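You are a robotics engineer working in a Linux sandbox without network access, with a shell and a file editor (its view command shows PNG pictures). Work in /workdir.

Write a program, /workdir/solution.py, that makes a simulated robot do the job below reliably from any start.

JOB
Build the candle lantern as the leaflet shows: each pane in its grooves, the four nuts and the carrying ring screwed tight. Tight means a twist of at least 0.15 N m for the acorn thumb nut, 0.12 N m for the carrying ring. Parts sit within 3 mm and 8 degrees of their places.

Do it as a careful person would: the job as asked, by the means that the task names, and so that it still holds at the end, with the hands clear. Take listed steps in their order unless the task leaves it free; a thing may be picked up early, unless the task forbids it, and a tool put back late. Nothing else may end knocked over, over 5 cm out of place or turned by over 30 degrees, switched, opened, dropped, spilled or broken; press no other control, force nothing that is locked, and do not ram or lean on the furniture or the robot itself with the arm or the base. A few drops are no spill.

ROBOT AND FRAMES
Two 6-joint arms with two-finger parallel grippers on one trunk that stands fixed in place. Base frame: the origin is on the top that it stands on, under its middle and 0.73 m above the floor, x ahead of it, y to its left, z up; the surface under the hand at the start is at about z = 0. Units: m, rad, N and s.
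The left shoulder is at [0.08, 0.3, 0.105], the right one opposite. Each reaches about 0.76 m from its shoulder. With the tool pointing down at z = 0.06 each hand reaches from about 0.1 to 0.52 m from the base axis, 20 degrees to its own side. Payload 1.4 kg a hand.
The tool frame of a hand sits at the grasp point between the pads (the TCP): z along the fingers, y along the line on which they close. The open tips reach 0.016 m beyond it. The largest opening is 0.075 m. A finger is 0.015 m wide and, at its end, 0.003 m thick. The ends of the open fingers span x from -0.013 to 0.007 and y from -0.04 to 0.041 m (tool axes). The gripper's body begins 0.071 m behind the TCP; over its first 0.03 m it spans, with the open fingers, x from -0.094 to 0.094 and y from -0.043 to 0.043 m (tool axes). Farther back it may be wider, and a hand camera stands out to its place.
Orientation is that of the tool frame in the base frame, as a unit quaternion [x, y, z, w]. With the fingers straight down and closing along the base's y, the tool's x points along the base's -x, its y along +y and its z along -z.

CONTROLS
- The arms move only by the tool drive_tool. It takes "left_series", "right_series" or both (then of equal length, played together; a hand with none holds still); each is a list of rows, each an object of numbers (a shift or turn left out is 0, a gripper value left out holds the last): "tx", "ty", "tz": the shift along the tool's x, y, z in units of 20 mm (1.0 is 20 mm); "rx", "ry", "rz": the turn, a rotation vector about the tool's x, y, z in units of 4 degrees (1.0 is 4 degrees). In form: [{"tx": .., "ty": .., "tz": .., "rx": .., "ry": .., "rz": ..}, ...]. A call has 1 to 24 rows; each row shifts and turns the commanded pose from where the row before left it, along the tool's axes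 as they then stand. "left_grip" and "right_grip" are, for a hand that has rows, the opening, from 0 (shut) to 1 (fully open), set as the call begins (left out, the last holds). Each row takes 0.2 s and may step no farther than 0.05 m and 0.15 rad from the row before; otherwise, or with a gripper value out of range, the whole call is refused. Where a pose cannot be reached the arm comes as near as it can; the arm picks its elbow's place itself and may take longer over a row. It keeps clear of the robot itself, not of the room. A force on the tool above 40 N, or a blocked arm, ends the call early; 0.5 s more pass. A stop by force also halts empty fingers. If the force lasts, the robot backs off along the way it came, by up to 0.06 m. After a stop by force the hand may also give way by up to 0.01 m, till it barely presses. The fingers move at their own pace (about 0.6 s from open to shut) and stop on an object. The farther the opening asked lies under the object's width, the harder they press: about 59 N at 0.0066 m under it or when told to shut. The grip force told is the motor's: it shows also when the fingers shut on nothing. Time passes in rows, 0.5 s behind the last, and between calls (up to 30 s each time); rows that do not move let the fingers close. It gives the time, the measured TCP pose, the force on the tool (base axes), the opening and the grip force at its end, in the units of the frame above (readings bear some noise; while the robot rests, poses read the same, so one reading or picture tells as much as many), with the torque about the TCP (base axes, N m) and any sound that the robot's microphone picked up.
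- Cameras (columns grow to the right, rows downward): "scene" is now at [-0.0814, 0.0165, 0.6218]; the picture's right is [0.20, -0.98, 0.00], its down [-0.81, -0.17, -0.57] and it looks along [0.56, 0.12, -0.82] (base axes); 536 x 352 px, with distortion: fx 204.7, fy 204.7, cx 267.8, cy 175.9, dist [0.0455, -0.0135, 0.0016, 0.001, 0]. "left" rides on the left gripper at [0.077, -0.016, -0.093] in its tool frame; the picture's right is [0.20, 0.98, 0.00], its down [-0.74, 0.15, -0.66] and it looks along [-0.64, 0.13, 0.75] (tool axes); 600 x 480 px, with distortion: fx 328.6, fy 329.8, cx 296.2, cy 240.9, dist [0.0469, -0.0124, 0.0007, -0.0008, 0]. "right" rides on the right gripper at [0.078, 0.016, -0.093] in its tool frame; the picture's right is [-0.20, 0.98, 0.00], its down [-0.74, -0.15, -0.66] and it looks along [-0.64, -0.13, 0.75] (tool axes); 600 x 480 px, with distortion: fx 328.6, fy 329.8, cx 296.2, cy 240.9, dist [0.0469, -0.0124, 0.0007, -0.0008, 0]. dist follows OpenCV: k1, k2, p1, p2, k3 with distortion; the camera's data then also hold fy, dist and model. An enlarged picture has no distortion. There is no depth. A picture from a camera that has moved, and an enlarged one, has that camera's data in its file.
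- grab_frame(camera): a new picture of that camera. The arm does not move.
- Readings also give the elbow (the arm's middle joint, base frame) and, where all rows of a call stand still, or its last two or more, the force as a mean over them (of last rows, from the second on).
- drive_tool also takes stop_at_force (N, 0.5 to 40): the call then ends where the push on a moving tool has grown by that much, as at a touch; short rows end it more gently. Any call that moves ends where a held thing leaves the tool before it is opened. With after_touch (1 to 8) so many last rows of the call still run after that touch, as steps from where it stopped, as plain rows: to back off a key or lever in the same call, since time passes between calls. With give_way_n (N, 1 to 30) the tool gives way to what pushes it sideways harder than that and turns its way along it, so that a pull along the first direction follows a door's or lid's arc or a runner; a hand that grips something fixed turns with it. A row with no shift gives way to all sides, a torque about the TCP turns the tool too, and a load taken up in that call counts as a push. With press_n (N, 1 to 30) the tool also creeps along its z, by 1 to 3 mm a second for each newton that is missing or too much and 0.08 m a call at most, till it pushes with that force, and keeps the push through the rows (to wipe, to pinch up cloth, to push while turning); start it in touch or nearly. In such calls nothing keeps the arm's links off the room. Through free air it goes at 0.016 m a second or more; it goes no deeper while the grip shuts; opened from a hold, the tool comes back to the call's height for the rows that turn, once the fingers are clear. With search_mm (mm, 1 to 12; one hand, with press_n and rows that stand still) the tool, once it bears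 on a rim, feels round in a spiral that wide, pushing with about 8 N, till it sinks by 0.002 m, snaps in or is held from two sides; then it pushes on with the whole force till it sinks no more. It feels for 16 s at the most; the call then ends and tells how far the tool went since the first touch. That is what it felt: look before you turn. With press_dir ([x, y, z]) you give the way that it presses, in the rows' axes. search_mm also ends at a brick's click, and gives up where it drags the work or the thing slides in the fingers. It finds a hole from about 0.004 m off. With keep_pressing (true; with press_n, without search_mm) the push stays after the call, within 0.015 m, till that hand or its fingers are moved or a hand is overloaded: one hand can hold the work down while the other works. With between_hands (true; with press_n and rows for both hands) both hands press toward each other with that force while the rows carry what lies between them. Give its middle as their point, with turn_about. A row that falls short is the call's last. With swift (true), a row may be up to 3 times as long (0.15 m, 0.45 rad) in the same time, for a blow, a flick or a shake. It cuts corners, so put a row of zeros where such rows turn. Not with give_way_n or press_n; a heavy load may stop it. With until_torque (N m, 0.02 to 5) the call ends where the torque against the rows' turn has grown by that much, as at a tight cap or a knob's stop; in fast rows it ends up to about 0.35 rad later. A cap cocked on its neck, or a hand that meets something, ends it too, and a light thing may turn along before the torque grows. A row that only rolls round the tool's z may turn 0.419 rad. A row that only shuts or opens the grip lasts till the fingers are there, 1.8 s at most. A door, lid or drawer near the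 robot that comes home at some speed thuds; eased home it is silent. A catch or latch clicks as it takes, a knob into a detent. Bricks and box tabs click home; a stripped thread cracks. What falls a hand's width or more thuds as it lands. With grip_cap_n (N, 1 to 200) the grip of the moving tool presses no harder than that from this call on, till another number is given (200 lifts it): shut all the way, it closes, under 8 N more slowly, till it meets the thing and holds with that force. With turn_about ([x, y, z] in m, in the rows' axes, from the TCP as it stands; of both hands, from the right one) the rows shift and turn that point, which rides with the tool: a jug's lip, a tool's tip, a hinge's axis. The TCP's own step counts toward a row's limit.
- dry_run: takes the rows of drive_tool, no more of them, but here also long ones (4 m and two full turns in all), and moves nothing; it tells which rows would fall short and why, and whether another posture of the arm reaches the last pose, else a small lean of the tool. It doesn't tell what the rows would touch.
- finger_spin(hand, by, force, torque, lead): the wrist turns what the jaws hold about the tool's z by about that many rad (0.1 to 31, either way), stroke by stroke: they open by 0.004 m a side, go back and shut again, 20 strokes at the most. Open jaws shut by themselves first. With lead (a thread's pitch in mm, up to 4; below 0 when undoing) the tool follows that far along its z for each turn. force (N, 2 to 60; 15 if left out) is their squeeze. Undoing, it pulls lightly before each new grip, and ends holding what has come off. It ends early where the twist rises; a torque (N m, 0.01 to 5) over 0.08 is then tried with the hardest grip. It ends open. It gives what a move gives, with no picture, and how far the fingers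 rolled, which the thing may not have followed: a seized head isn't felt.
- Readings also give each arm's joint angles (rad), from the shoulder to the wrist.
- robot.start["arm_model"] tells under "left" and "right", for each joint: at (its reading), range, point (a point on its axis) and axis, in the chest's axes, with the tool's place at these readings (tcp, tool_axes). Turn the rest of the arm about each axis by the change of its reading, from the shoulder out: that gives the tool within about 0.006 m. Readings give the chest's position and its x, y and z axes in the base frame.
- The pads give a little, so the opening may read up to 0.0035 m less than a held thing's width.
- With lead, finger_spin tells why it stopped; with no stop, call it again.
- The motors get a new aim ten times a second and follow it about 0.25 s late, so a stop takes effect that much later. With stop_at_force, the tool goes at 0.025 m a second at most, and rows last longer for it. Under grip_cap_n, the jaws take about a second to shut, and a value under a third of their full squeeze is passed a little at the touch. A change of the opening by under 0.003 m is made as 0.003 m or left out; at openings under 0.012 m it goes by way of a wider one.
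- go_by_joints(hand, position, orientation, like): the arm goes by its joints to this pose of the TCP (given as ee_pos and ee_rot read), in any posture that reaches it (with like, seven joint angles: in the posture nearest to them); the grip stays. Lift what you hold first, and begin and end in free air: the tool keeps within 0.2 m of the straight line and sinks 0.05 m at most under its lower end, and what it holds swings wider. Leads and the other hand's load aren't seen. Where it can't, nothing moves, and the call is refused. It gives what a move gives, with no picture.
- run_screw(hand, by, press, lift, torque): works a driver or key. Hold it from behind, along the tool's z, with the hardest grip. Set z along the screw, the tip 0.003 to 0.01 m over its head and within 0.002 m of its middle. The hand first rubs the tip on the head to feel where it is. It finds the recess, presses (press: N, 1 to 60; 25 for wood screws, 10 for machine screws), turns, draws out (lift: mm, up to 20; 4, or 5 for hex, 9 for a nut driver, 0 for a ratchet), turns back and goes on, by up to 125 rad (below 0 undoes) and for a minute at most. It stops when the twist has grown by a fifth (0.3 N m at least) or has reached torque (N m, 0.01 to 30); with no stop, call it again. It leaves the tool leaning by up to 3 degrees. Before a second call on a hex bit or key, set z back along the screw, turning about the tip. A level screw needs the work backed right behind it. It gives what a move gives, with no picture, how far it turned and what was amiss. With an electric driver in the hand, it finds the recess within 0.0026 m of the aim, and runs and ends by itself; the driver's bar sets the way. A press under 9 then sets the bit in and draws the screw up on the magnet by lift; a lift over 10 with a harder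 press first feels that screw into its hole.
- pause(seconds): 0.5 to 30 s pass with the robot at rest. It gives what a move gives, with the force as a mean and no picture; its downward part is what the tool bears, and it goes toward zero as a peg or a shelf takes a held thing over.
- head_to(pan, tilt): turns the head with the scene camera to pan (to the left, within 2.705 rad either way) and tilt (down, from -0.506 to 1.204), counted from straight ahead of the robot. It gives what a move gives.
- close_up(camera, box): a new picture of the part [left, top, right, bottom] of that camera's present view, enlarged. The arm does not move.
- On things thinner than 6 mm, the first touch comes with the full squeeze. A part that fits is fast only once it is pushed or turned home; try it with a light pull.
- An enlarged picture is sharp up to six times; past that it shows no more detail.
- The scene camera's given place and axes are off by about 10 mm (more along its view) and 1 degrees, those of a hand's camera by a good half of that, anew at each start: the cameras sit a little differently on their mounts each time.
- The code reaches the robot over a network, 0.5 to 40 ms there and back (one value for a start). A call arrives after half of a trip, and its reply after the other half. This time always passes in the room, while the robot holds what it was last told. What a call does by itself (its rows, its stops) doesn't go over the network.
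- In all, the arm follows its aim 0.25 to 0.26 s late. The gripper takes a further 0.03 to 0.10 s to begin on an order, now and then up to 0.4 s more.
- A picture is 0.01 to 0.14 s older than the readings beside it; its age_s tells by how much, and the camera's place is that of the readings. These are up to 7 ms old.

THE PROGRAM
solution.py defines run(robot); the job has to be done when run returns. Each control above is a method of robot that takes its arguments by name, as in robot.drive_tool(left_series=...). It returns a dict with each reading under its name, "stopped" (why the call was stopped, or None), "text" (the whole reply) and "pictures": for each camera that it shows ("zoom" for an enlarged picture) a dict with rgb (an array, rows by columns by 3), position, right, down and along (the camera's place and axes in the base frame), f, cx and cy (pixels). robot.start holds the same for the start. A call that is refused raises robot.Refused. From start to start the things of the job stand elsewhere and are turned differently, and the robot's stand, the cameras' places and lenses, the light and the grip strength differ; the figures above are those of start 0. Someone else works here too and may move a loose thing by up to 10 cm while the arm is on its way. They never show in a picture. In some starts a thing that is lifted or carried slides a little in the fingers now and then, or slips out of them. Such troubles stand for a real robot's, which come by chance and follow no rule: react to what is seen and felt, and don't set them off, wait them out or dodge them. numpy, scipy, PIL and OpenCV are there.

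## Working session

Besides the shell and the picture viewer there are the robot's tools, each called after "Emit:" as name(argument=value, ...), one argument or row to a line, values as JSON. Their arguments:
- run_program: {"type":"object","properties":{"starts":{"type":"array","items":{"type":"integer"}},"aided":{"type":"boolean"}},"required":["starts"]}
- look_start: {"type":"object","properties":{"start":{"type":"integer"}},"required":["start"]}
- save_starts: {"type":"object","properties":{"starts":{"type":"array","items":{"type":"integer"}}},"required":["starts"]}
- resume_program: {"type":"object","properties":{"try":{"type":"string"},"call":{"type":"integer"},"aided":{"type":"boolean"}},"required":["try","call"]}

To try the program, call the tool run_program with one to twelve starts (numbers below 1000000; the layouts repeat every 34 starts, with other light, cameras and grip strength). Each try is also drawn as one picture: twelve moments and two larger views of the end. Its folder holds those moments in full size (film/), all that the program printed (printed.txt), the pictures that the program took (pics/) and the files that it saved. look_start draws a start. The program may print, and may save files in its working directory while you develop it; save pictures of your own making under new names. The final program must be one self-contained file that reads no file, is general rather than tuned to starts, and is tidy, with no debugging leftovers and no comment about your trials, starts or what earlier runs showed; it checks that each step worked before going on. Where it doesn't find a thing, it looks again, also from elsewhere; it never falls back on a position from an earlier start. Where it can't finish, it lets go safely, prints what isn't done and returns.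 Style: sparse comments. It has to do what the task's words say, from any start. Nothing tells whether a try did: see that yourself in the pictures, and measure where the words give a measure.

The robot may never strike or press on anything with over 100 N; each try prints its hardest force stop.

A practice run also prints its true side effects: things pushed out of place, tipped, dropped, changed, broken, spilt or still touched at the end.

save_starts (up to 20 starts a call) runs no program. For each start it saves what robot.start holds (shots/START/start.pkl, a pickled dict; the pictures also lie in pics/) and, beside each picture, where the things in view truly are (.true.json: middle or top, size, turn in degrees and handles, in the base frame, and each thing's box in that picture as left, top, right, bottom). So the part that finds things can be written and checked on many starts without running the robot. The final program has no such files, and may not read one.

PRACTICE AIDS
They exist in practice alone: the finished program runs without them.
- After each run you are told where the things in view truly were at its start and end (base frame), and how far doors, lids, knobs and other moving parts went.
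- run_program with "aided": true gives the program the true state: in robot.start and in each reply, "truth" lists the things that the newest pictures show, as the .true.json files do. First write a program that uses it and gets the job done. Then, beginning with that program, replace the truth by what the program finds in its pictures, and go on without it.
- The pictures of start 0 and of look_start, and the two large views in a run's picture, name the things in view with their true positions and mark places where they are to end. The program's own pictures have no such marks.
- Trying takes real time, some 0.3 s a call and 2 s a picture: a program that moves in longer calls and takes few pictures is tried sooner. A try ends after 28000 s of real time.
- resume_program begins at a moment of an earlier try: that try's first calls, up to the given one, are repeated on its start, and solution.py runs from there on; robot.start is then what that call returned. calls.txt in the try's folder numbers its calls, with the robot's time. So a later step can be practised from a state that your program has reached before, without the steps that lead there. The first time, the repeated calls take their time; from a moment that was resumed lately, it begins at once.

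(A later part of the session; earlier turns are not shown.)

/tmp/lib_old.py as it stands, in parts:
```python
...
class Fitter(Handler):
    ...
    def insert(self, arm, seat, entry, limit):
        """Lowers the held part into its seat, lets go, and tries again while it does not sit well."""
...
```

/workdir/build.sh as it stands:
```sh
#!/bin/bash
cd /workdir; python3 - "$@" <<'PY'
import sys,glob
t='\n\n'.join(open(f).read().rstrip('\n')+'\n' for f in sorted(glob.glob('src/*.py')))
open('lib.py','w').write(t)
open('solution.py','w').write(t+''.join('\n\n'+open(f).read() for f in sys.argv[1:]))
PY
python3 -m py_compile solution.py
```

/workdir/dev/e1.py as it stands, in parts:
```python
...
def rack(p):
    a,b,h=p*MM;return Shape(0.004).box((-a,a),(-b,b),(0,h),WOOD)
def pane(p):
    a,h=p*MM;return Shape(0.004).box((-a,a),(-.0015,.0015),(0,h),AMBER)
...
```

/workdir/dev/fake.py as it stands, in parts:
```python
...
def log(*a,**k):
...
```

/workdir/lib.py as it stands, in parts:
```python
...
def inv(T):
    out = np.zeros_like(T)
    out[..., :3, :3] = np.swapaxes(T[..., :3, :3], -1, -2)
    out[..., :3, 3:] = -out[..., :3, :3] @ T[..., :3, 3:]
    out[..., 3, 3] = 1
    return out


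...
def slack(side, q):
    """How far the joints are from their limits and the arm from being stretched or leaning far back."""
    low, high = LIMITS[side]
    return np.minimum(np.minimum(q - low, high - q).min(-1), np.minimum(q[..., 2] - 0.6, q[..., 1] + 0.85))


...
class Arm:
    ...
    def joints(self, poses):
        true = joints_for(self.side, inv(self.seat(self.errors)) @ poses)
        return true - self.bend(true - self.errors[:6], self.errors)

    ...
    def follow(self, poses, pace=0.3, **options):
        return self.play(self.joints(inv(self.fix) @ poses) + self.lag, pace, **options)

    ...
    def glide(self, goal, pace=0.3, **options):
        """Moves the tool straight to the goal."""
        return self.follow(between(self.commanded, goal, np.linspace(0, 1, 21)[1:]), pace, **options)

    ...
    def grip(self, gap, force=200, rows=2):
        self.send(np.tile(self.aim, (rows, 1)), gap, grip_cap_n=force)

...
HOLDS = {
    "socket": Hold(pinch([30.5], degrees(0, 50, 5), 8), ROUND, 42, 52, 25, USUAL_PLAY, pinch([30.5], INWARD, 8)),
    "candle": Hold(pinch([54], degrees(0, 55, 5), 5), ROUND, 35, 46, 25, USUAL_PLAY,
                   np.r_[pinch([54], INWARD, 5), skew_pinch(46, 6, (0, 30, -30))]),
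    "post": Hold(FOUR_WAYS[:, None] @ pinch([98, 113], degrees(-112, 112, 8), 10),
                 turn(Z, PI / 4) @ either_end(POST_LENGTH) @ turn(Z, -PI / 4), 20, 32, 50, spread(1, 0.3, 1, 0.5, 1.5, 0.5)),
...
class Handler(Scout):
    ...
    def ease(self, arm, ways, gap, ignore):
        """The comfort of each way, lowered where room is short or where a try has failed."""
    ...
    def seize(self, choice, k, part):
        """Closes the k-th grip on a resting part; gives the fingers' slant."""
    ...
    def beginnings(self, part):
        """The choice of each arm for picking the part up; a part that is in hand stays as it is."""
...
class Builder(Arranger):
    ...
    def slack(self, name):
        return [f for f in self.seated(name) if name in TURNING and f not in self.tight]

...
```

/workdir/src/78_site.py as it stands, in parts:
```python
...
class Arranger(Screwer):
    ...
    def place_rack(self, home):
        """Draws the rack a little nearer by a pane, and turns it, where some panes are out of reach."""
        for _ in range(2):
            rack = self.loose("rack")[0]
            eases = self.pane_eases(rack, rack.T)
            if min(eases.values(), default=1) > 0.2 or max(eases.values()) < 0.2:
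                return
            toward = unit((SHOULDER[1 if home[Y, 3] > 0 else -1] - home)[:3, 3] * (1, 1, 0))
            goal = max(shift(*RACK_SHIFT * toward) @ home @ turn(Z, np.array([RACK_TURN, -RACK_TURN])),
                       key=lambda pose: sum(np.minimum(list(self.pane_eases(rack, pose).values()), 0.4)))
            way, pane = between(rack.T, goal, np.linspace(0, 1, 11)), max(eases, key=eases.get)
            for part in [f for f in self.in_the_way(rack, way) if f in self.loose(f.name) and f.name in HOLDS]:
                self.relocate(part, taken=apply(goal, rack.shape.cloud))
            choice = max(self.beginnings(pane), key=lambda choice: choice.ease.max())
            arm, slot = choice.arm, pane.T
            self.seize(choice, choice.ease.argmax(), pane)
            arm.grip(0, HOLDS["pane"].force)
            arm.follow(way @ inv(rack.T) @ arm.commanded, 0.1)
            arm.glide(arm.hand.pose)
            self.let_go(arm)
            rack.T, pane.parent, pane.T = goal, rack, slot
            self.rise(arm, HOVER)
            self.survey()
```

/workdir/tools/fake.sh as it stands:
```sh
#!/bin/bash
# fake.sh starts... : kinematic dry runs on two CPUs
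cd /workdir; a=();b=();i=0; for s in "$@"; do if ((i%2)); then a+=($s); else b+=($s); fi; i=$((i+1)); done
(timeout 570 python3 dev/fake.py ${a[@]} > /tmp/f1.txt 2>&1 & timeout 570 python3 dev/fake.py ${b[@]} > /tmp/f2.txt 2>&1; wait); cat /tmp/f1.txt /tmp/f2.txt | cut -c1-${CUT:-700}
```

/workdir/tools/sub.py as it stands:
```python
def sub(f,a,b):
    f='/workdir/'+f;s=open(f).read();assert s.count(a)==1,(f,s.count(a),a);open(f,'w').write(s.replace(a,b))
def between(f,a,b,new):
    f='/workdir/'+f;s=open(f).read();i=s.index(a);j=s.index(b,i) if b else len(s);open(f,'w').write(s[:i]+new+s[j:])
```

```bash
cd /workdir; python3 - <<'E'
import sys; sys.path.insert(0,'tools')
from sub import *
f='src/78_site.py'
between(f,'            choice = max(self.beginnings(pane), key','            arm.glide(arm.hand.pose)\n            self.let_go','''            choice, hold = max(self.beginnings(pane), key=lambda choice: choice.ease.max()), HOLDS["pane"]
            arm, slot, moves = choice.arm, pane.T, way @ inv(rack.T)
            onward = self.ease(arm, moves[::5] @ (choice.poses @ hold.grips)[:, None], hold.gap, [rack, *eases])
            self.seize(choice, np.argmax(np.minimum(choice.ease, onward + 0.1) * (choice.ease > 0.2)), pane)
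            log("rack", choice.ease.max(), np.minimum(choice.ease, onward).max())
            arm.grip(0, hold.force)
            arm.follow(moves @ arm.commanded, 0.1)
''')
E
./build.sh;  V=1 T=150 W=1 CUT=900 tools/fake.sh 24 | grep -E "^rack|^24"
```

```text
rack 0.36 0.0
24 site1.00 soR0.4 caR1.1 site1.00 (mv ring 0.4) poL0.2>0.9 poL0.2>0.8 poL0.6 poL0.0>0.6 /6 !!slack-0.05 !!slack-0.05 !!slack-0.05 !!slack-0.04 paR1.1 paR0.6 paL0.0>0.6 paL0.0>0.4 /6 roL1.1 nuR1.1 s140 nuL1.1 s135 nuR1.1 s140 nuR1.0 s130 riL0.2 (mv ring 1.1) riR1.1 s114 sim 1240s cpu 34s
```

```bash
cd /workdir; python3 - <<'E'
import sys; sys.path.insert(0,'tools')
from sub import *
f='src/78_site.py'
between(f,'            onward = self.ease(arm, moves[::5]','            arm.glide(arm.hand.pose)\n            self.let_go','''            good = slack(arm.side, arm.joints(moves @ (choice.poses @ hold.grips)[:, None])) > 0.03
            steps = np.cumprod(good, 1).sum(1) * (choice.ease > 0.2)
            self.seize(choice, np.argmax(steps + choice.ease), pane)
            log("rack", choice.ease.max(), steps.max())
            arm.grip(0, hold.force)
            arm.follow(moves[:steps.max()] @ arm.commanded, 0.1)
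''')
sub(f,'rack.T, pane.parent, pane.T = goal, rack, slot','rack.T, pane.parent, pane.T = way[steps.max() - 1], rack, slot')
sub(f,'''        for _ in range(2):
            rack = ''','''        for _ in range(3):
            rack = ''')
E
./build.sh;  V=1 T=150 W=1 CUT=900 tools/fake.sh 24 | grep -E "^rack|^24"
```

```text
rack 0.36 10
24 site1.00 soR0.4 caR1.1 site1.00 (mv ring 0.4) poL0.2>0.9 poL0.2>0.8 poL0.6 poL0.0>0.6 /6 paR1.1 paR0.6 paL0.0>0.5 /12 paL0.0>0.5 roL1.1 nuR1.1 s140 nuL1.1 s135 nuR1.1 s140 nuR1.0 s130 riL0.2 (mv ring 1.1) riR1.1 s114 sim 1245s cpu 34s
```

```bash
cd /workdir; cat dev/r5.py dev/log.py; ./build.sh dev/log.py dev/r5.py; mkdir -p bak/047; cp src/* bak/047/; python3 -m pyflakes lib.py 2>/dev/null | grep -v "'log'\|'mmdeg'"
```

```text
@guarded
def run(robot):
    DUMP[0] = False; BAD[0] = 99
    b = Builder(robot)
    try:
        b.prepare()
        log("calibrated", b.misses, b.base.T[:2, 3], yaw_of(b.base.T) / DEG)
        DUMP[0] = True
        b.build()
        print("FINISHED", robot.n)
    except b.troubles as trouble:
        b.give_up(trouble)
import pickle, time, sys
np.set_printoptions(precision=2, suppress=True, linewidth=220)
np.set_printoptions(legacy='1.25')
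QUIET = ["settle", "guess", "sight", "mount", "parked", "pano"]; T0 = time.time(); NLOG = [0]; ROBOT = [None]; BAD = [2]
def say(*a, **k):
    with open("log.txt", "a") as f: print(*a, file=f)
def mmdeg(x): return np.r_[x[:3] * 1000, x[3:] / DEG]
def overlay(fit, view):
    im = (255 * (view.rgb / 255) ** 0.7).astype(np.uint8)
    for t in fit.traces:
        if t.view is view:
            for p, a, f in zip(t.uv, t.agreement(), t.faint): cv2.circle(im, tuple(np.round(p * 4).astype(int)), 3, (0, 255, 255 * int(f)) if a else (255, 0, 255 * int(f)), -1, cv2.LINE_AA, 2)
    return im
def log(*a, fit=None, views=None, keep=True, done=None, dump=None, trouble=None):
    if dump:
        with open(f"V{NLOG[0] + 1:04d}.pkl", "wb") as f: _P(f).dump(dump)
    if trouble is not None and not isinstance(trouble, Trouble):
        import traceback; say(''.join(traceback.format_exception(trouble)))
    if done: checkpoint(done, a[1]); a += (" ".join(f"{n[:2]}{len(done.seated(n))}" for n in STEPS),)
    if a[0] == 'TROUBLE':
        print(*a, ROBOT[0].n); BAD[0] -= 1
        if BAD[0] < 0: say(*a); raise SystemError('too many')
    NLOG[0] += 1
    if a[0] not in QUIET or (fit is not None and keep): say(f"[{NLOG[0]} c{ROBOT[0].n if ROBOT[0] else 0} {time.time() - T0:.0f}s cpu{time.process_time():.0f}]", *[round(float(x), 3) if isinstance(x, (float, np.floating)) else x for x in a], flush=True)
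    if fit is not None and keep:
        views = views or list(dict.fromkeys(t.view for t in fit.traces))
        if views:
            ims = [overlay(fit, v) for v in views]; h = max(i.shape[0] for i in ims)
            cv2.imwrite(f"L{NLOG[0]:04d}_{a[0].replace(' ', '_')}.jpg", np.hstack([np.pad(i, ((0, h - i.shape[0]), (0, 0), (0, 0))) for i in ims])[..., ::-1])
class Spy:
    def __init__(s, robot): s.r = robot; s.n = 0; s.start = robot.start; s.Refused = robot.Refused; s.truth = robot.start.get("truth") or []; s.last = robot.start; ROBOT[0] = s
    def __getattr__(s, k):
        if k.startswith("__"): raise AttributeError(k)
        def call(**kw):
            r = getattr(s.r, k)(**kw); s.n += 1; s.last = r
            if r.get("truth") and r.get("pictures"): s.truth = r["truth"]
            if r.get("stopped") or "reach" in r["text"] or "sound" in r["text"].lower(): say("   !!", s.n, k, r.get("stopped"), [l for l in r["text"].split("\n") if "reach" in l or "sound" in l.lower()], flush=True)
            return r
        return call
KINDS = dict(base="base", socket="socket", candle="wax", post="post", pane="pane", roof="roof", nut="nut", ring="ring")
def kind_of(t): return [k for k, w in KINDS.items() if w in t["name"].split()][0]
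def truth_pose(t):
    k = kind_of(t); x, y, z = t["centre"]; yaw = t.get("yaw", 0) * DEG
    if k == "post": return flat(x, y, yaw + PI / 2, z) @ turn(Y, PI / 2) @ shift(z=-POST_LENGTH / 2)
    return flat(x, y, yaw, 0.006 if k == "pane" else 0)
class _P(pickle.Pickler):
    def persistent_id(s, o):
        if isinstance(o, Spy): return ("robot",)
        if isinstance(o, type) and globals().get(o.__name__) is o and o.__module__ == Frame.__module__: return ("cls", o.__name__)
        if isinstance(o, Shape):
            for n, v in globals().items():
                if v is o: return ("g", n)
                if isinstance(v, dict) and n.isupper():
                    for k, w in v.items():
                        if w is o: return ("d", n, k)
class _U(pickle.Unpickler):
    def persistent_load(s, p): return ROBOT[0] if p[0] == "robot" else globals()[p[1]] if p[0] != "d" else globals()[p[1]][p[2]]
def checkpoint(b, name):
    with open(f"ck_{ROBOT[0].n}.pkl", "wb") as f: _P(f).dump(b)
def restore(run, call):
    ROBOT[0].n = call
    with open(f"/workdir/runs/{run}/ck_{call}.pkl", "rb") as f: return _U(f).load()
def guarded(f):
    def run(robot):
        import traceback
        try: f(Spy(robot))
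        except Exception: print(''.join(l for l in traceback.format_exc().splitlines(True) if l.strip() and l.strip()[0] not in '~^')[-350:])
    return run
View.__getstate__ = lambda s: {k: v for k, v in s.__dict__.items() if k != "tones"}
DUMP = [False]; _fit_init = Fit.__init__
def _dumping(s, views, groups, free, others=(), *a, **kw):
    if DUMP[0] and views[0].size[0] <= 600:
        with open(f"F{NLOG[0] + 1:04d}.pkl", "wb") as f: _P(f).dump((views, groups, free, list(others)))
    _fit_init(s, views, groups, free, others, *a, **kw)
Fit.__init__ = _dumping
def load_fit(path):
    with open(path, "rb") as f: return _U(f).load()
```

```bash
cd /workdir; sed -i 's/BAD\[0\] = 99/BAD[0] = 20/' dev/r5.py; sed -i 's/            r = getattr(s.r, k)(\*\*kw); s.n += 1; s.last = r/            if s.n > 1900: raise SystemError("too long")\n&/' dev/log.py; ./build.sh dev/log.py dev/r5.py; grep -n "too long" solution.py; df -h /workdir | tail -1
```

```text
2778:            if s.n > 1900: raise SystemError("too long")
/dev/vda        252G   24G   58G  30% /
```

Emit:
run_program(
  starts=[88,89,92,93,97,98,99,32,33,72,78,83],
)

```text
start 88: the program ran to its end; ended at 58 s after 62 calls; force stops 0; side effects: none; picture: runs/047_start88/film.png
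truly, at the start (base frame, m): lantern base middle [0.266, -0.01, 0.079], turned -14.0 degrees; candle socket middle [0.109, -0.166, 0.018], turned -156.0 degrees; wax candle middle [0.141, 0.197, 0.032], turned 120.0 degrees; grooved corner post middle [0.458, 0.157, 0.01], turned -85.0 degrees; amber pane middle [0.316, -0.385, 0.067], turned -104.0 degrees; grooved corner post middle [0.299, 0.13, 0.01], turned -105.0 degrees; amber pane middle [0.362, -0.396, 0.067], turned -104.0 degrees; grooved corner post middle [0.417, 0.235, 0.01], turned -83.0 degrees; amber pane middle [0.397, -0.405, 0.067], turned -104.0 degrees; grooved corner post middle [0.479, 0.286, 0.01], turned -96.0 degrees; amber pane middle [0.438, -0.415, 0.067], turned -104.0 degrees; lantern roof middle [0.473, 0.04, 0.037], turned -6.0 degrees; acorn thumb nut middle [0.373, -0.203, 0.015], turned -142.0 degrees; acorn thumb nut middle [0.176, -0.313, 0.015], turned -128.0 degrees; acorn thumb nut middle [0.376, -0.121, 0.015], turned -179.0 degrees; acorn thumb nut middle [0.428, -0.146, 0.015], turned -74.0 degrees
truly, at the end (base frame, m): lantern base middle [0.266, -0.01, 0.079], turned -14.0 degrees; candle socket middle [0.109, -0.166, 0.018], turned -156.0 degrees; wax candle middle [0.141, 0.197, 0.032], turned 120.0 degrees; grooved corner post middle [0.458, 0.157, 0.01], turned -85.0 degrees; amber pane middle [0.316, -0.385, 0.067], turned -104.0 degrees; grooved corner post middle [0.299, 0.13, 0.01], turned -105.0 degrees; amber pane middle [0.362, -0.396, 0.067], turned -104.0 degrees; grooved corner post middle [0.417, 0.235, 0.01], turned -83.0 degrees; amber pane middle [0.397, -0.405, 0.067], turned -104.0 degrees; grooved corner post middle [0.479, 0.286, 0.01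], turned -96.0 degrees; amber pane middle [0.438, -0.415, 0.067], turned -104.0 degrees; lantern roof middle [0.473, 0.04, 0.037], turned -6.0 degrees; acorn thumb nut middle [0.373, -0.203, 0.015], turned -142.0 degrees; acorn thumb nut middle [0.176, -0.313, 0.015], turned -128.0 degrees; acorn thumb nut middle [0.376, -0.121, 0.015], turned -179.0 degrees; acorn thumb nut middle [0.428, -0.146, 0.015], turned -74.0 degrees
TROUBLE the lantern base is nowhere to be seen 13
TROUBLE the lantern base is nowhere to be seen 20
TROUBLE the lantern base is nowhere to be seen 27
TROUBLE the lantern base is nowhere to be seen 34
TROUBLE the lantern base is nowhere to be seen 41
TROUBLE the lantern base is nowhere to be seen 48
TROUBLE the lantern base is nowhere to be seen 55
TROUBLE the lantern base is nowhere to be seen 62
Stopped: the lantern base is nowhere to be seen. Not done: 1 x socket, 1 x candle, 4 x post, 4 x pane, 1 x roof, 4 x nut, 1 x ring

start 89: the program ran to its end; ended at 2699 s after 1351 calls; force stops 0; side effects: none; picture: runs/047_start89/film.png
truly, at the start (base frame, m): lantern base middle [0.146, 0.061, 0.079], turned 88.0 degrees; candle socket middle [0.396, 0.144, 0.018], turned -23.0 degrees; wax candle middle [0.28, 0.106, 0.032], turned -125.0 degrees; grooved corner post middle [0.378, 0.249, 0.01], turned -100.0 degrees; amber pane middle [0.21, -0.269, 0.067], turned -77.0 degrees; grooved corner post middle [0.276, 0.298, 0.01], turned -90.0 degrees; amber pane middle [0.251, -0.259, 0.067], turned -77.0 degrees; grooved corner post middle [0.253, 0.349, 0.01], turned -98.0 degrees; amber pane middle [0.291, -0.247, 0.067], turned -77.0 degrees; grooved corner post middle [0.189, 0.4, 0.01], turned -86.0 degrees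; amber pane middle [0.33, -0.24, 0.068], turned -76.0 degrees; lantern roof middle [0.344, -0.029, 0.037], turned -34.0 degrees; acorn thumb nut middle [0.432, -0.181, 0.015], turned 94.0 degrees; acorn thumb nut middle [0.122, -0.049, 0.015], turned 53.0 degrees; acorn thumb nut middle [0.223, -0.059, 0.015], turned -178.0 degrees; acorn thumb nut middle [0.53, -0.207, 0.015], turned -98.0 degrees
truly, at the end (base frame, m): lantern base middle [0.199, 0.051, 0.079], turned 122.0 degrees; grooved corner post middle [0.216, 0.123, 0.081], turned -59.0 degrees; grooved corner post middle [0.182, -0.021, 0.081], turned 122.0 degrees; grooved corner post middle [0.126, 0.068, 0.081], turned -59.0 degrees; amber pane middle [0.155, 0.022, 0.08], turned -58.0 degrees; lantern roof middle [0.199, 0.05, 0.18], turned 31.0 degrees; acorn thumb nut middle [0.27, 0.034, 0.16], turned 68.0 degrees; acorn thumb nut middle [0.182, -0.021, 0.16], turned 7.0 degrees; acorn thumb nut middle [0.216, 0.122, 0.16], turned 161.0 degrees; acorn thumb nut middle [0.127, 0.068, 0.16], turned 46.0 degrees; carrying ring middle [0.199, 0.05, 0.234], turned -169.0 degrees
FINISHED 1351

start 92: the program ran to its end; ended at 2473 s after 1245 calls; force stops 0; side effects: none; picture: runs/047_start92/film.png
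truly, at the start (base frame, m): lantern base middle [0.338, -0.131, 0.079], turned -50.0 degrees; candle socket middle [0.04, 0.151, 0.018], turned 111.0 degrees; wax candle middle [0.162, -0.122, 0.032], turned 122.0 degrees; grooved corner post middle [0.268, 0.09, 0.01], turned -40.0 degrees; amber pane middle [0.578, -0.306, 0.067], turned -78.0 degrees; grooved corner post middle [0.136, 0.05, 0.01], turned -67.0 degrees; amber pane middle [0.624, -0.297, 0.067], turned -78.0 degrees; grooved corner post middle [0.201, 0.222, 0.01], turned -36.0 degrees; amber pane middle [0.66, -0.289, 0.067], turned -78.0 degrees; grooved corner post middle [0.092, 0.102, 0.01], turned -39.0 degrees; amber pane middle [0.701, -0.28, 0.067], turned -78.0 degrees; lantern roof middle [0.408, 0.043, 0.037], turned -37.0 degrees; acorn thumb nut middle [0.493, -0.252, 0.015], turned 58.0 degrees; acorn thumb nut middle [0.284, -0.281, 0.015], turned 38.0 degrees; acorn thumb nut middle [0.133, -0.07, 0.015], turned -104.0 degrees; acorn thumb nut middle [0.239, -0.012, 0.015], turned 139.0 degrees
truly, at the end (base frame, m): lantern base middle [0.339, -0.131, 0.079], turned -50.0 degrees; grooved corner post middle [0.345, -0.057, 0.081], turned -49.0 degrees; amber pane middle [0.306, -0.09, 0.08], turned 40.0 degrees; grooved corner post middle [0.333, -0.205, 0.081], turned 42.0 degrees; grooved corner post middle [0.266, -0.125, 0.081], turned -46.0 degrees; amber pane middle [0.3, -0.165, 0.08], turned -50.0 degrees; lantern roof middle [0.338, -0.132, 0.179], turned -49.0 degrees; acorn thumb nut middle [0.412, -0.137, 0.16], turned 60.0 degrees; acorn thumb nut middle [0.333, -0.204, 0.16], turned -23.0 degrees; acorn thumb nut middle [0.345, -0.058, 0.16], turned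 -5.0 degrees; acorn thumb nut middle [0.265, -0.125, 0.16], turned -164.0 degrees; carrying ring middle [0.338, -0.132, 0.234], turned -120.0 degrees
FINISHED 1245

start 93: the program ran to its end; ended at 2616 s after 1379 calls; force stops 0; side effects: none; picture: runs/047_start93/film.png
truly, at the start (base frame, m): lantern base middle [0.308, -0.007, 0.079], turned -90.0 degrees; candle socket middle [0.206, 0.182, 0.018], turned -9.0 degrees; wax candle middle [0.148, -0.059, 0.032], turned -86.0 degrees; grooved corner post middle [0.347, 0.259, 0.01], turned -90.0 degrees; amber pane middle [0.39, -0.29, 0.067], turned -83.0 degrees; grooved corner post middle [0.285, 0.296, 0.01], turned -89.0 degrees; amber pane middle [0.437, -0.284, 0.067], turned -83.0 degrees; grooved corner post middle [0.435, 0.352, 0.01], turned -67.0 degrees; amber pane middle [0.474, -0.279, 0.067], turned -83.0 degrees; grooved corner post middle [0.245, 0.376, 0.01], turned -101.0 degrees; amber pane middle [0.515, -0.274, 0.067], turned -83.0 degrees; lantern roof middle [0.464, 0.112, 0.037], turned -91.0 degrees; acorn thumb nut middle [0.2, 0.042, 0.015], turned -84.0 degrees; acorn thumb nut middle [0.497, -0.062, 0.015], turned 71.0 degrees; acorn thumb nut middle [0.316, 0.191, 0.015], turned -30.0 degrees; acorn thumb nut middle [0.271, -0.252, 0.015], turned 133.0 degrees
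truly, at the end (base frame, m): lantern base middle [0.308, -0.008, 0.079], turned -90.0 degrees; grooved corner post middle [0.255, -0.06, 0.081], turned 0.0 degrees; amber pane middle [0.257, -0.007, 0.08], turned 89.0 degrees; grooved corner post middle [0.257, 0.045, 0.081], turned -3.0 degrees; lantern roof middle [0.308, -0.008, 0.179], turned -91.0 degrees; acorn thumb nut middle [0.256, -0.059, 0.16], turned -34.0 degrees; acorn thumb nut middle [0.361, 0.044, 0.16], turned 31.0 degrees; acorn thumb nut middle [0.36, -0.06, 0.16], turned 8.0 degrees; acorn thumb nut middle [0.257, 0.045, 0.16], turned 140.0 degrees; carrying ring middle [0.308, -0.008, 0.234], turned 82.0 degrees
FINISHED 1379

start 97: the program ran to its end; ended at 2561 s after 1324 calls; force stops 0; side effects: none; picture: runs/047_start97/film.png
truly, at the start (base frame, m): lantern base middle [0.246, 0.041, 0.079], turned -173.0 degrees; candle socket middle [0.49, 0.259, 0.018], turned -3.0 degrees; wax candle middle [0.377, 0.132, 0.032], turned 139.0 degrees; grooved corner post middle [0.237, 0.237, 0.01], turned -74.0 degrees; amber pane middle [0.366, -0.268, 0.067], turned -100.0 degrees; grooved corner post middle [0.354, 0.299, 0.01], turned -91.0 degrees; amber pane middle [0.413, -0.276, 0.067], turned -100.0 degrees; grooved corner post middle [0.42, 0.352, 0.01], turned -99.0 degrees; amber pane middle [0.449, -0.282, 0.067], turned -100.0 degrees; grooved corner post middle [0.486, 0.411, 0.01], turned -83.0 degrees; amber pane middle [0.49, -0.289, 0.067], turned -100.0 degrees; lantern roof middle [0.459, 0.017, 0.037], turned 6.0 degrees; acorn thumb nut middle [0.251, -0.133, 0.015], turned 100.0 degrees; acorn thumb nut middle [0.253, -0.247, 0.015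], turned 149.0 degrees; acorn thumb nut middle [0.093, -0.17, 0.015], turned -147.0 degrees; acorn thumb nut middle [0.27, -0.068, 0.015], turned -74.0 degrees
truly, at the end (base frame, m): lantern base middle [0.249, 0.027, 0.079], turned -162.0 degrees; grooved corner post middle [0.215, -0.038, 0.081], turned 108.0 degrees; grooved corner post middle [0.184, 0.061, 0.081], turned -72.0 degrees; amber pane middle [0.199, 0.012, 0.08], turned -73.0 degrees; lantern roof middle [0.25, 0.028, 0.179], turned 18.0 degrees; acorn thumb nut middle [0.184, 0.061, 0.16], turned 58.0 degrees; acorn thumb nut middle [0.216, -0.038, 0.16], turned 126.0 degrees; acorn thumb nut middle [0.315, -0.007, 0.16], turned -31.0 degrees; acorn thumb nut middle [0.283, 0.093, 0.16], turned 32.0 degrees; carrying ring middle [0.25, 0.028, 0.234], turned 69.0 degrees
TROUBLE the candle slipped out of the fingers 145
TROUBLE the pane is not where it was 602
TROUBLE the pane is not where it was 620
FINISHED 1324

start 98: the program ran to its end; ended at 2489 s after 1228 calls; force stops 0; side effects: none; picture: runs/047_start98/film.png
truly, at the start (base frame, m): lantern base middle [0.216, 0.006, 0.079], turned -35.0 degrees; candle socket middle [0.25, -0.162, 0.018], turned 60.0 degrees; wax candle middle [0.419, 0.282, 0.032], turned -162.0 degrees; grooved corner post middle [0.254, 0.126, 0.01], turned -91.0 degrees; amber pane middle [0.305, -0.373, 0.067], turned -90.0 degrees; grooved corner post middle [0.405, 0.151, 0.01], turned -66.0 degrees; amber pane middle [0.353, -0.374, 0.067], turned -90.0 degrees; grooved corner post middle [0.255, 0.185, 0.01], turned -73.0 degrees; amber pane middle [0.388, -0.374, 0.067], turned -90.0 degrees; grooved corner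 post middle [0.278, 0.283, 0.01], turned -72.0 degrees; amber pane middle [0.431, -0.374, 0.067], turned -90.0 degrees; lantern roof middle [0.43, -0.083, 0.037], turned 179.0 degrees; acorn thumb nut middle [0.429, 0.044, 0.015], turned 73.0 degrees; acorn thumb nut middle [0.163, -0.304, 0.015], turned -2.0 degrees; acorn thumb nut middle [0.225, -0.369, 0.015], turned 20.0 degrees; acorn thumb nut middle [0.328, -0.257, 0.015], turned 8.0 degrees
truly, at the end (base frame, m): lantern base middle [0.216, 0.005, 0.079], turned -35.0 degrees; grooved corner post middle [0.203, 0.079, 0.081], turned -36.0 degrees; grooved corner post middle [0.228, -0.067, 0.081], turned 53.0 degrees; amber pane middle [0.173, 0.037, 0.08], turned 55.0 degrees; grooved corner post middle [0.143, -0.007, 0.081], turned -35.0 degrees; amber pane middle [0.186, -0.038, 0.08], turned -36.0 degrees; lantern roof middle [0.216, 0.004, 0.179], turned 144.0 degrees; acorn thumb nut middle [0.204, 0.078, 0.16], turned 1.0 degrees; acorn thumb nut middle [0.288, 0.018, 0.16], turned 6.0 degrees; acorn thumb nut middle [0.143, -0.007, 0.16], turned 46.0 degrees; acorn thumb nut middle [0.228, -0.067, 0.16], turned 138.0 degrees; carrying ring middle [0.216, 0.004, 0.234], turned -96.0 degrees
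TROUBLE the ring cannot be brought to its place 1083
FINISHED 1228

start 99: the program ran to its end; ended at 626 s after 346 calls; force stops 0; side effects: none; picture: runs/047_start99/film.png
truly, at the start (base frame, m): lantern base middle [0.157, -0.12, 0.079], turned -86.0 degrees; candle socket middle [0.159, 0.039, 0.018], turned 151.0 degrees; wax candle middle [0.142, 0.302, 0.032], turned -106.0 degrees; grooved corner post middle [0.313, 0.251, 0.01], turned -78.0 degrees; amber pane middle [0.411, -0.188, 0.067], turned -91.0 degrees; grooved corner post middle [0.324, 0.318, 0.01], turned -95.0 degrees; amber pane middle [0.459, -0.189, 0.067], turned -91.0 degrees; grooved corner post middle [0.333, 0.369, 0.01], turned -92.0 degrees; amber pane middle [0.495, -0.19, 0.067], turned -91.0 degrees; grooved corner post middle [0.278, 0.462, 0.01], turned -94.0 degrees; amber pane middle [0.537, -0.191, 0.067], turned -91.0 degrees; lantern roof middle [0.462, 0.087, 0.037], turned -90.0 degrees; acorn thumb nut middle [0.38, -0.295, 0.015], turned -156.0 degrees; acorn thumb nut middle [0.291, 0.17, 0.015], turned -178.0 degrees; acorn thumb nut middle [0.31, 0.121, 0.015], turned -82.0 degrees; acorn thumb nut middle [0.277, -0.105, 0.015], turned -59.0 degrees
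truly, at the end (base frame, m): lantern base middle [0.231, -0.074, 0.079], turned -29.0 degrees; candle socket middle [0.231, -0.074, 0.036], turned 135.0 degrees; wax candle middle [0.142, 0.302, 0.032], turned -106.0 degrees; grooved corner post middle [0.313, 0.251, 0.01], turned -78.0 degrees; amber pane middle [0.411, -0.188, 0.067], turned -91.0 degrees; grooved corner post middle [0.324, 0.318, 0.01], turned -95.0 degrees; amber pane middle [0.459, -0.189, 0.067], turned -91.0 degrees; grooved corner post middle [0.333, 0.369, 0.01], turned -92.0 degrees; amber pane middle [0.495, -0.19, 0.067], turned -91.0 degrees; grooved corner post middle [0.278, 0.462, 0.01], turned -94.0 degrees; amber pane middle [0.537, -0.191, 0.067], turned -91.0 degrees; lantern roof middle [0.462, 0.087, 0.037], turned -90.0 degrees; acorn thumb nut middle [0.38, -0.295, 0.015], turned -156.0 degrees; acorn thumb nut middle [0.291, 0.17, 0.015], turned -178.0 degrees; acorn thumb nut middle [0.31, 0.121, 0.015], turned -82.0 degrees; acorn thumb nut middle [0.354, 0.05, 0.015], turned -20.0 degrees
TROUBLE the candle cannot be brought to its place 163
TROUBLE no candle is to be seen 193
TROUBLE the candle cannot be brought to its place 215
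TROUBLE the candle cannot be brought to its place 237
TROUBLE the candle cannot be brought to its place 261
TROUBLE no candle is to be seen 293
TROUBLE no candle is to be seen 322
TROUBLE the candle is not where it was 343
Stopped: the candle is not where it was. Not done: 1 x candle, 4 x post, 4 x pane, 1 x roof, 4 x nut, 1 x ring

start 32: the program ran to its end; ended at 2485 s after 1247 calls; force stops 0; side effects: none; picture: runs/047_start32/film.png
truly, at the start (base frame, m): lantern base middle [0.352, 0.03, 0.079], turned 72.0 degrees; candle socket middle [0.128, -0.026, 0.018], turned 23.0 degrees; wax candle middle [0.107, 0.094, 0.032], turned -17.0 degrees; grooved corner post middle [0.372, 0.157, 0.01], turned -98.0 degrees; amber pane middle [0.273, -0.432, 0.067], turned -73.0 degrees; grooved corner post middle [0.316, 0.216, 0.01], turned -91.0 degrees; amber pane middle [0.318, -0.418, 0.067], turned -73.0 degrees; grooved corner post middle [0.318, 0.263, 0.01], turned -84.0 degrees; amber pane middle [0.354, -0.407, 0.067], turned -73.0 degrees; grooved corner post middle [0.244, 0.328, 0.01], turned -72.0 degrees; amber pane middle [0.394, -0.395, 0.067], turned -73.0 degrees; lantern roof middle [0.564, -0.235, 0.037], turned 74.0 degrees; acorn thumb nut middle [0.522, -0.103, 0.015], turned -7.0 degrees; acorn thumb nut middle [0.479, -0.093, 0.015], turned 78.0 degrees; acorn thumb nut middle [0.203, -0.209, 0.015], turned -55.0 degrees; carrying ring middle [0.357, -0.108, 0.029], turned -65.0 degrees
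truly, at the end (base frame, m): lantern base middle [0.352, 0.03, 0.079], turned 72.0 degrees; grooved corner post middle [0.385, -0.036, 0.081], turned 162.0 degrees; amber pane middle [0.302, 0.047, 0.08], turned 71.0 degrees; grooved corner post middle [0.319, 0.096, 0.081], turned -109.0 degrees; amber pane middle [0.336, -0.02, 0.08], turned -19.0 degrees; grooved corner post middle [0.286, -0.003, 0.081], turned -17.0 degrees; lantern roof middle [0.353, 0.031, 0.179], turned 162.0 degrees; acorn thumb nut middle [0.418, 0.063, 0.16], turned 163.0 degrees; acorn thumb nut middle [0.385, -0.036, 0.16], turned -48.0 degrees; acorn thumb nut middle [0.286, -0.003, 0.16], turned 54.0 degrees; acorn thumb nut middle [0.319, 0.096, 0.16], turned -39.0 degrees; carrying ring middle [0.353, 0.031, 0.234], turned -20.0 degrees
FINISHED 1247

start 33: the program ran to its end; ended at 2496 s after 1227 calls; force stops 0; side effects: none; picture: runs/047_start33/film.png
truly, at the start (base frame, m): lantern base middle [0.288, -0.005, 0.079], turned -93.0 degrees; candle socket middle [0.335, 0.407, 0.018], turned 156.0 degrees; wax candle middle [0.53, 0.35, 0.032], turned 157.0 degrees; grooved corner post middle [0.295, 0.183, 0.01], turned -97.0 degrees; amber pane middle [0.336, -0.341, 0.067], turned -85.0 degrees; grooved corner post middle [0.442, 0.218, 0.01], turned -96.0 degrees; amber pane middle [0.383, -0.336, 0.067], turned -85.0 degrees; grooved corner post middle [0.329, 0.272, 0.01], turned -89.0 degrees; amber pane middle [0.419, -0.333, 0.067], turned -85.0 degrees; grooved corner post middle [0.414, 0.337, 0.01], turned -99.0 degrees; amber pane middle [0.461, -0.329, 0.067], turned -85.0 degrees; lantern roof middle [0.479, 0.097,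 0.037], turned 171.0 degrees; acorn thumb nut middle [0.415, -0.207, 0.015], turned 23.0 degrees; acorn thumb nut middle [0.219, -0.143, 0.015], turned 52.0 degrees; acorn thumb nut middle [0.234, 0.115, 0.015], turned 159.0 degrees; acorn thumb nut middle [0.237, -0.308, 0.015], turned 175.0 degrees
truly, at the end (base frame, m): lantern base middle [0.288, -0.005, 0.079], turned -94.0 degrees; amber pane middle [0.237, -0.001, 0.08], turned 86.0 degrees; grooved corner post middle [0.344, 0.044, 0.081], turned 175.0 degrees; grooved corner post middle [0.233, -0.054, 0.081], turned -3.0 degrees; grooved corner post middle [0.24, 0.051, 0.081], turned -4.0 degrees; lantern roof middle [0.288, -0.005, 0.179], turned 87.0 degrees; acorn thumb nut middle [0.337, -0.06, 0.16], turned 91.0 degrees; acorn thumb nut middle [0.24, 0.05, 0.16], turned 9.0 degrees; acorn thumb nut middle [0.344, 0.043, 0.16], turned -167.0 degrees; acorn thumb nut middle [0.233, -0.054, 0.16], turned 171.0 degrees; carrying ring middle [0.288, -0.005, 0.234], turned -175.0 degrees
FINISHED 1227

start 72: the program ran to its end; ended at 2462 s after 1260 calls; force stops 0; side effects: none; picture: runs/047_start72/film.png
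truly, at the start (base frame, m): lantern base middle [0.301, -0.118, 0.079], turned -101.0 degrees; candle socket middle [0.202, 0.016, 0.018], turned 165.0 degrees; wax candle middle [0.423, 0.088, 0.032], turned -55.0 degrees; grooved corner post middle [0.294, 0.138, 0.01], turned -125.0 degrees; amber pane middle [0.154, -0.39, 0.067], turned -111.0 degrees; grooved corner post middle [0.459, 0.192, 0.01], turned -64.0 degrees; amber pane middle [0.198, -0.408, 0.067], turned -111.0 degrees; grooved corner post middle [0.276, 0.231, 0.01], turned -75.0 degrees; amber pane middle [0.232, -0.421, 0.067], turned -111.0 degrees; grooved corner post middle [0.287, 0.344, 0.01], turned -75.0 degrees; amber pane middle [0.271, -0.436, 0.067], turned -111.0 degrees; lantern roof middle [0.465, -0.05, 0.037], turned -90.0 degrees; acorn thumb nut middle [0.38, -0.301, 0.015], turned 100.0 degrees; acorn thumb nut middle [0.319, -0.247, 0.015], turned -62.0 degrees; acorn thumb nut middle [0.174, -0.069, 0.015], turned 48.0 degrees; acorn thumb nut middle [0.159, -0.174, 0.015], turned -7.0 degrees
truly, at the end (base frame, m): lantern base middle [0.313, -0.107, 0.079], turned -87.0 degrees; grooved corner post middle [0.363, -0.052, 0.081], turned -86.0 degrees; amber pane middle [0.26, -0.108, 0.08], turned -87.0 degrees; grooved corner post middle [0.263, -0.161, 0.081], turned 94.0 degrees; amber pane middle [0.312, -0.055, 0.08], turned 3.0 degrees; grooved corner post middle [0.258, -0.057, 0.081], turned -87.0 degrees; lantern roof middle [0.313, -0.108, 0.179], turned -87.0 degrees; acorn thumb nut middle [0.363, -0.052, 0.16], turned 67.0 degrees; acorn thumb nut middle [0.264, -0.161, 0.16], turned -23.0 degrees; acorn thumb nut middle [0.259, -0.057, 0.16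], turned -18.0 degrees; acorn thumb nut middle [0.368, -0.156, 0.16], turned 28.0 degrees; carrying ring middle [0.313, -0.108, 0.234], turned -116.0 degrees
FINISHED 1260

start 78: the program ran to its end; ended at 2390 s after 1168 calls; force stops 0; side effects: none; picture: runs/047_start78/film.png
truly, at the start (base frame, m): lantern base middle [0.268, -0.002, 0.079], turned -8.0 degrees; candle socket middle [0.192, 0.197, 0.018], turned -44.0 degrees; wax candle middle [0.294, -0.186, 0.032], turned -51.0 degrees; grooved corner post middle [0.424, 0.173, 0.01], turned -105.0 degrees; amber pane middle [0.39, -0.264, 0.067], turned -129.0 degrees; grooved corner post middle [0.338, 0.228, 0.01], turned -93.0 degrees; amber pane middle [0.427, -0.294, 0.067], turned -129.0 degrees; grooved corner post middle [0.277, 0.311, 0.01], turned -91.0 degrees; amber pane middle [0.455, -0.317, 0.067], turned -129.0 degrees; grooved corner post middle [0.231, 0.391, 0.01], turned -121.0 degrees; amber pane middle [0.488, -0.343, 0.067], turned -129.0 degrees; lantern roof middle [0.442, 0.009, 0.037], turned -169.0 degrees; acorn thumb nut middle [0.501, -0.128, 0.015], turned -146.0 degrees; acorn thumb nut middle [0.23, -0.118, 0.015], turned -79.0 degrees; acorn thumb nut middle [0.555, -0.136, 0.015], turned 123.0 degrees; acorn thumb nut middle [0.351, -0.111, 0.015], turned 69.0 degrees
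truly, at the end (base frame, m): lantern base middle [0.268, -0.002, 0.079], turned -9.0 degrees; grooved corner post middle [0.224, 0.058, 0.081], turned -9.0 degrees; amber pane middle [0.217, 0.007, 0.08], turned -99.0 degrees; grooved corner post middle [0.208, -0.046, 0.081], turned -8.0 degrees; lantern roof middle [0.268, -0.002, 0.179], turned 171.0 degrees; acorn thumb nut middle [0.312, -0.061, 0.16], turned -51.0 degrees; acorn thumb nut middle [0.209, -0.046, 0.16], turned -116.0 degrees; acorn thumb nut middle [0.327, 0.042, 0.16], turned 115.0 degrees; acorn thumb nut middle [0.224, 0.057, 0.16], turned 20.0 degrees; carrying ring middle [0.268, -0.002, 0.234], turned 174.0 degrees
FINISHED 1168

start 83: the program ran to its end; ended at 1991 s after 1031 calls; force stops 0; side effects: none; picture: runs/047_start83/film.png
truly, at the start (base frame, m): lantern base middle [0.175, 0.083, 0.079], turned -61.0 degrees; candle socket middle [0.36, -0.229, 0.018], turned -143.0 degrees; wax candle middle [0.265, -0.204, 0.032], turned 172.0 degrees; grooved corner post middle [0.419, 0.035, 0.01], turned -65.0 degrees; amber pane middle [0.204, -0.408, 0.067], turned -116.0 degrees; grooved corner post middle [0.452, 0.161, 0.01], turned -93.0 degrees; amber pane middle [0.246, -0.428, 0.067], turned -116.0 degrees; grooved corner post middle [0.375, 0.217, 0.01], turned -98.0 degrees; amber pane middle [0.279, -0.444, 0.067], turned -116.0 degrees; grooved corner post middle [0.296, 0.31, 0.01], turned -119.0 degrees; amber pane middle [0.317, -0.462, 0.067], turned -116.0 degrees; lantern roof middle [0.435, -0.09, 0.037], turned -95.0 degrees; acorn thumb nut middle [0.45, -0.246, 0.015], turned -167.0 degrees; acorn thumb nut middle [0.265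, -0.121, 0.015], turned 137.0 degrees; acorn thumb nut middle [0.384, -0.31, 0.015], turned -135.0 degrees; acorn thumb nut middle [0.34, -0.561, 0.015], turned -86.0 degrees
truly, at the end (base frame, m): lantern base middle [0.22, 0.062, 0.079], turned -53.0 degrees; grooved corner post middle [0.146, 0.072, 0.081], turned 36.0 degrees; amber pane middle [0.178, 0.029, 0.08], turned -53.0 degrees; grooved corner post middle [0.21, -0.011, 0.081], turned 128.0 degrees; amber pane middle [0.189, 0.104, 0.08], turned 37.0 degrees; grooved corner post middle [0.23, 0.136, 0.081], turned -53.0 degrees; lantern roof middle [0.22, 0.061, 0.18], turned -53.0 degrees; acorn thumb nut middle [0.293, 0.052, 0.16], turned -86.0 degrees; acorn thumb nut middle [0.21, -0.011, 0.16], turned 83.0 degrees; acorn thumb nut middle [0.147, 0.072, 0.16], turned 12.0 degrees; acorn thumb nut middle [0.293, -0.141, 0.015], turned -28.0 degrees; carrying ring middle [0.255, -0.071, 0.029], turned 179.0 degrees
TROUBLE the nut is not where it was 865
TROUBLE the left arm falls short 1007
TROUBLE row 1 steps farther than a row can; nothing moved 1010
TROUBLE row 1 steps farther than a row can; nothing moved 1012
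TROUBLE row 1 steps farther than a row can; nothing moved 1021
TROUBLE row 1 steps farther than a row can; nothing moved 1021
TROUBLE row 1 steps farther than a row can; nothing moved 1021
TROUBLE row 1 steps farther than a row can; nothing moved 1021
TROUBLE row 1 steps farther than a row can; nothing moved 1021
Stopped: row 1 steps farther than a row can; nothing moved. Not done: 1 x nut, 1 x ring
```

```bash
cd /workdir; cat runs/047_start88/log.txt | head -20; grep -n -A3 -B12 "falls short" runs/047_start83/log.txt | cut -c1-260; cat tools/lg.sh; ls runs/047_start88/pics | head -20
```

```text
[5 c13 43s cpu6] TROUBLE the lantern base is nowhere to be seen
[10 c20 59s cpu11] TROUBLE the lantern base is nowhere to be seen
[15 c27 91s cpu17] TROUBLE the lantern base is nowhere to be seen
[20 c34 115s cpu23] TROUBLE the lantern base is nowhere to be seen
[25 c41 149s cpu30] TROUBLE the lantern base is nowhere to be seen
[30 c48 170s cpu35] TROUBLE the lantern base is nowhere to be seen
[35 c55 189s cpu39] TROUBLE the lantern base is nowhere to be seen
[40 c62 207s cpu44] TROUBLE the lantern base is nowhere to be seen
489-[777 c987 4456s cpu142] done advance so1 ca1 po4 pa4 ro1 nu3 ri0
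490-[778 c989 4460s cpu143] examine nut
491-[784 c989 4460s cpu143] examined nut [ 0.36 -0.56  0.01] 0.022
492-[785 c989 4460s cpu143] plan nut 0.624 right [0.0, 1.13, 1.07, 0.59]
493-[786 c991 4464s cpu143] locate nut 0.926 [-0.57  0.97  0.   -0.    0.01  0.19] [ 0.93 -0.61  2.29 -0.04 -0.55  0.04]
494-[789 c994 4467s cpu143] locate nut 0.934 [ 0.05 -0.07 -0.    0.    0.   -0.03] [-0.14  0.05 -0.3   0.03 -0.05 -0.02]
495-[791 c995 4468s cpu143] near grip [ 0.56 -0.91 -0.62 -0.04 -0.15 -0.3 ]
496-[793 c995 4468s cpu143] at grip [ 0.56 -0.91 -0.62 -0.04 -0.15 -0.3 ]
497-[794 c996 4469s cpu143] gripped nut 21.0 32.7 0.0 [-3.2  2.6 -0.1]
498-[796 c1003 4498s cpu144] inspect nut [0.62, 0.0, 0.89, 0.96] 2.716 [ 0.62 -0.38 -0.11 -0.01  0.05  0.11] [ 0.38 -1.03  0.37  0.11 -0.09 -0.14] [-0.15  0.02 -0.02  0.04 -0.01 -0.07]
499-[797 c1006 4518s cpu146] inspect nut [0.65, 0.0, 0.9, 0.89, 0.95, 0.88] 0.623 [ 0.88 -0.41 -0.16  1.46 -1.   -0.74] [ 0.07 -0.94  0.93 -0.06  0.04 -0.41] [ 0.29  0.3  -0.02 -0.04  0.1  -0.21]
500-   !! 1007 drive_tool None ["left hand out of reach, approached as far as the arm can: row 16 (row 16: the arm can't take that pose from this posture; short by 0.031 m and 0.087 rad)"]
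501:[798 c1007 4529s cpu148] TROUBLE the left arm falls short
502-[799 c1010 4533s cpu148] regain nut [[0.   0.28 0.   0.19 0.24 0.41 0.   0.24 0.   0.  ]
503- [0.77 0.79 0.77 0.58 0.62 0.6  0.43 0.43 0.54 0.77]] [ 0.88 -0.41 -0.16  1.46 -1.   -0.74]
504-Traceback (most recent call last):
#!/bin/bash
# run from to
awk -v a=$2 -v b=$3 '{ if ($0 ~ /^\[/) {c=$2; sub("c","",c)} if (c+0>=a && c+0<=b) print }' /workdir/runs/$1/log.txt | cut -c1-${4:-200}
000_left.json
000_left.png
000_right.json
000_right.png
000_scene.json
000_scene.png
008_scene.json
008_scene.png
009_scene.json
009_scene.png
010_zoom.json
010_zoom.png
011_zoom.json
011_zoom.png
012_zoom.json
012_zoom.png
013_zoom.json
013_zoom.png
014_zoom.json
014_zoom.png
```

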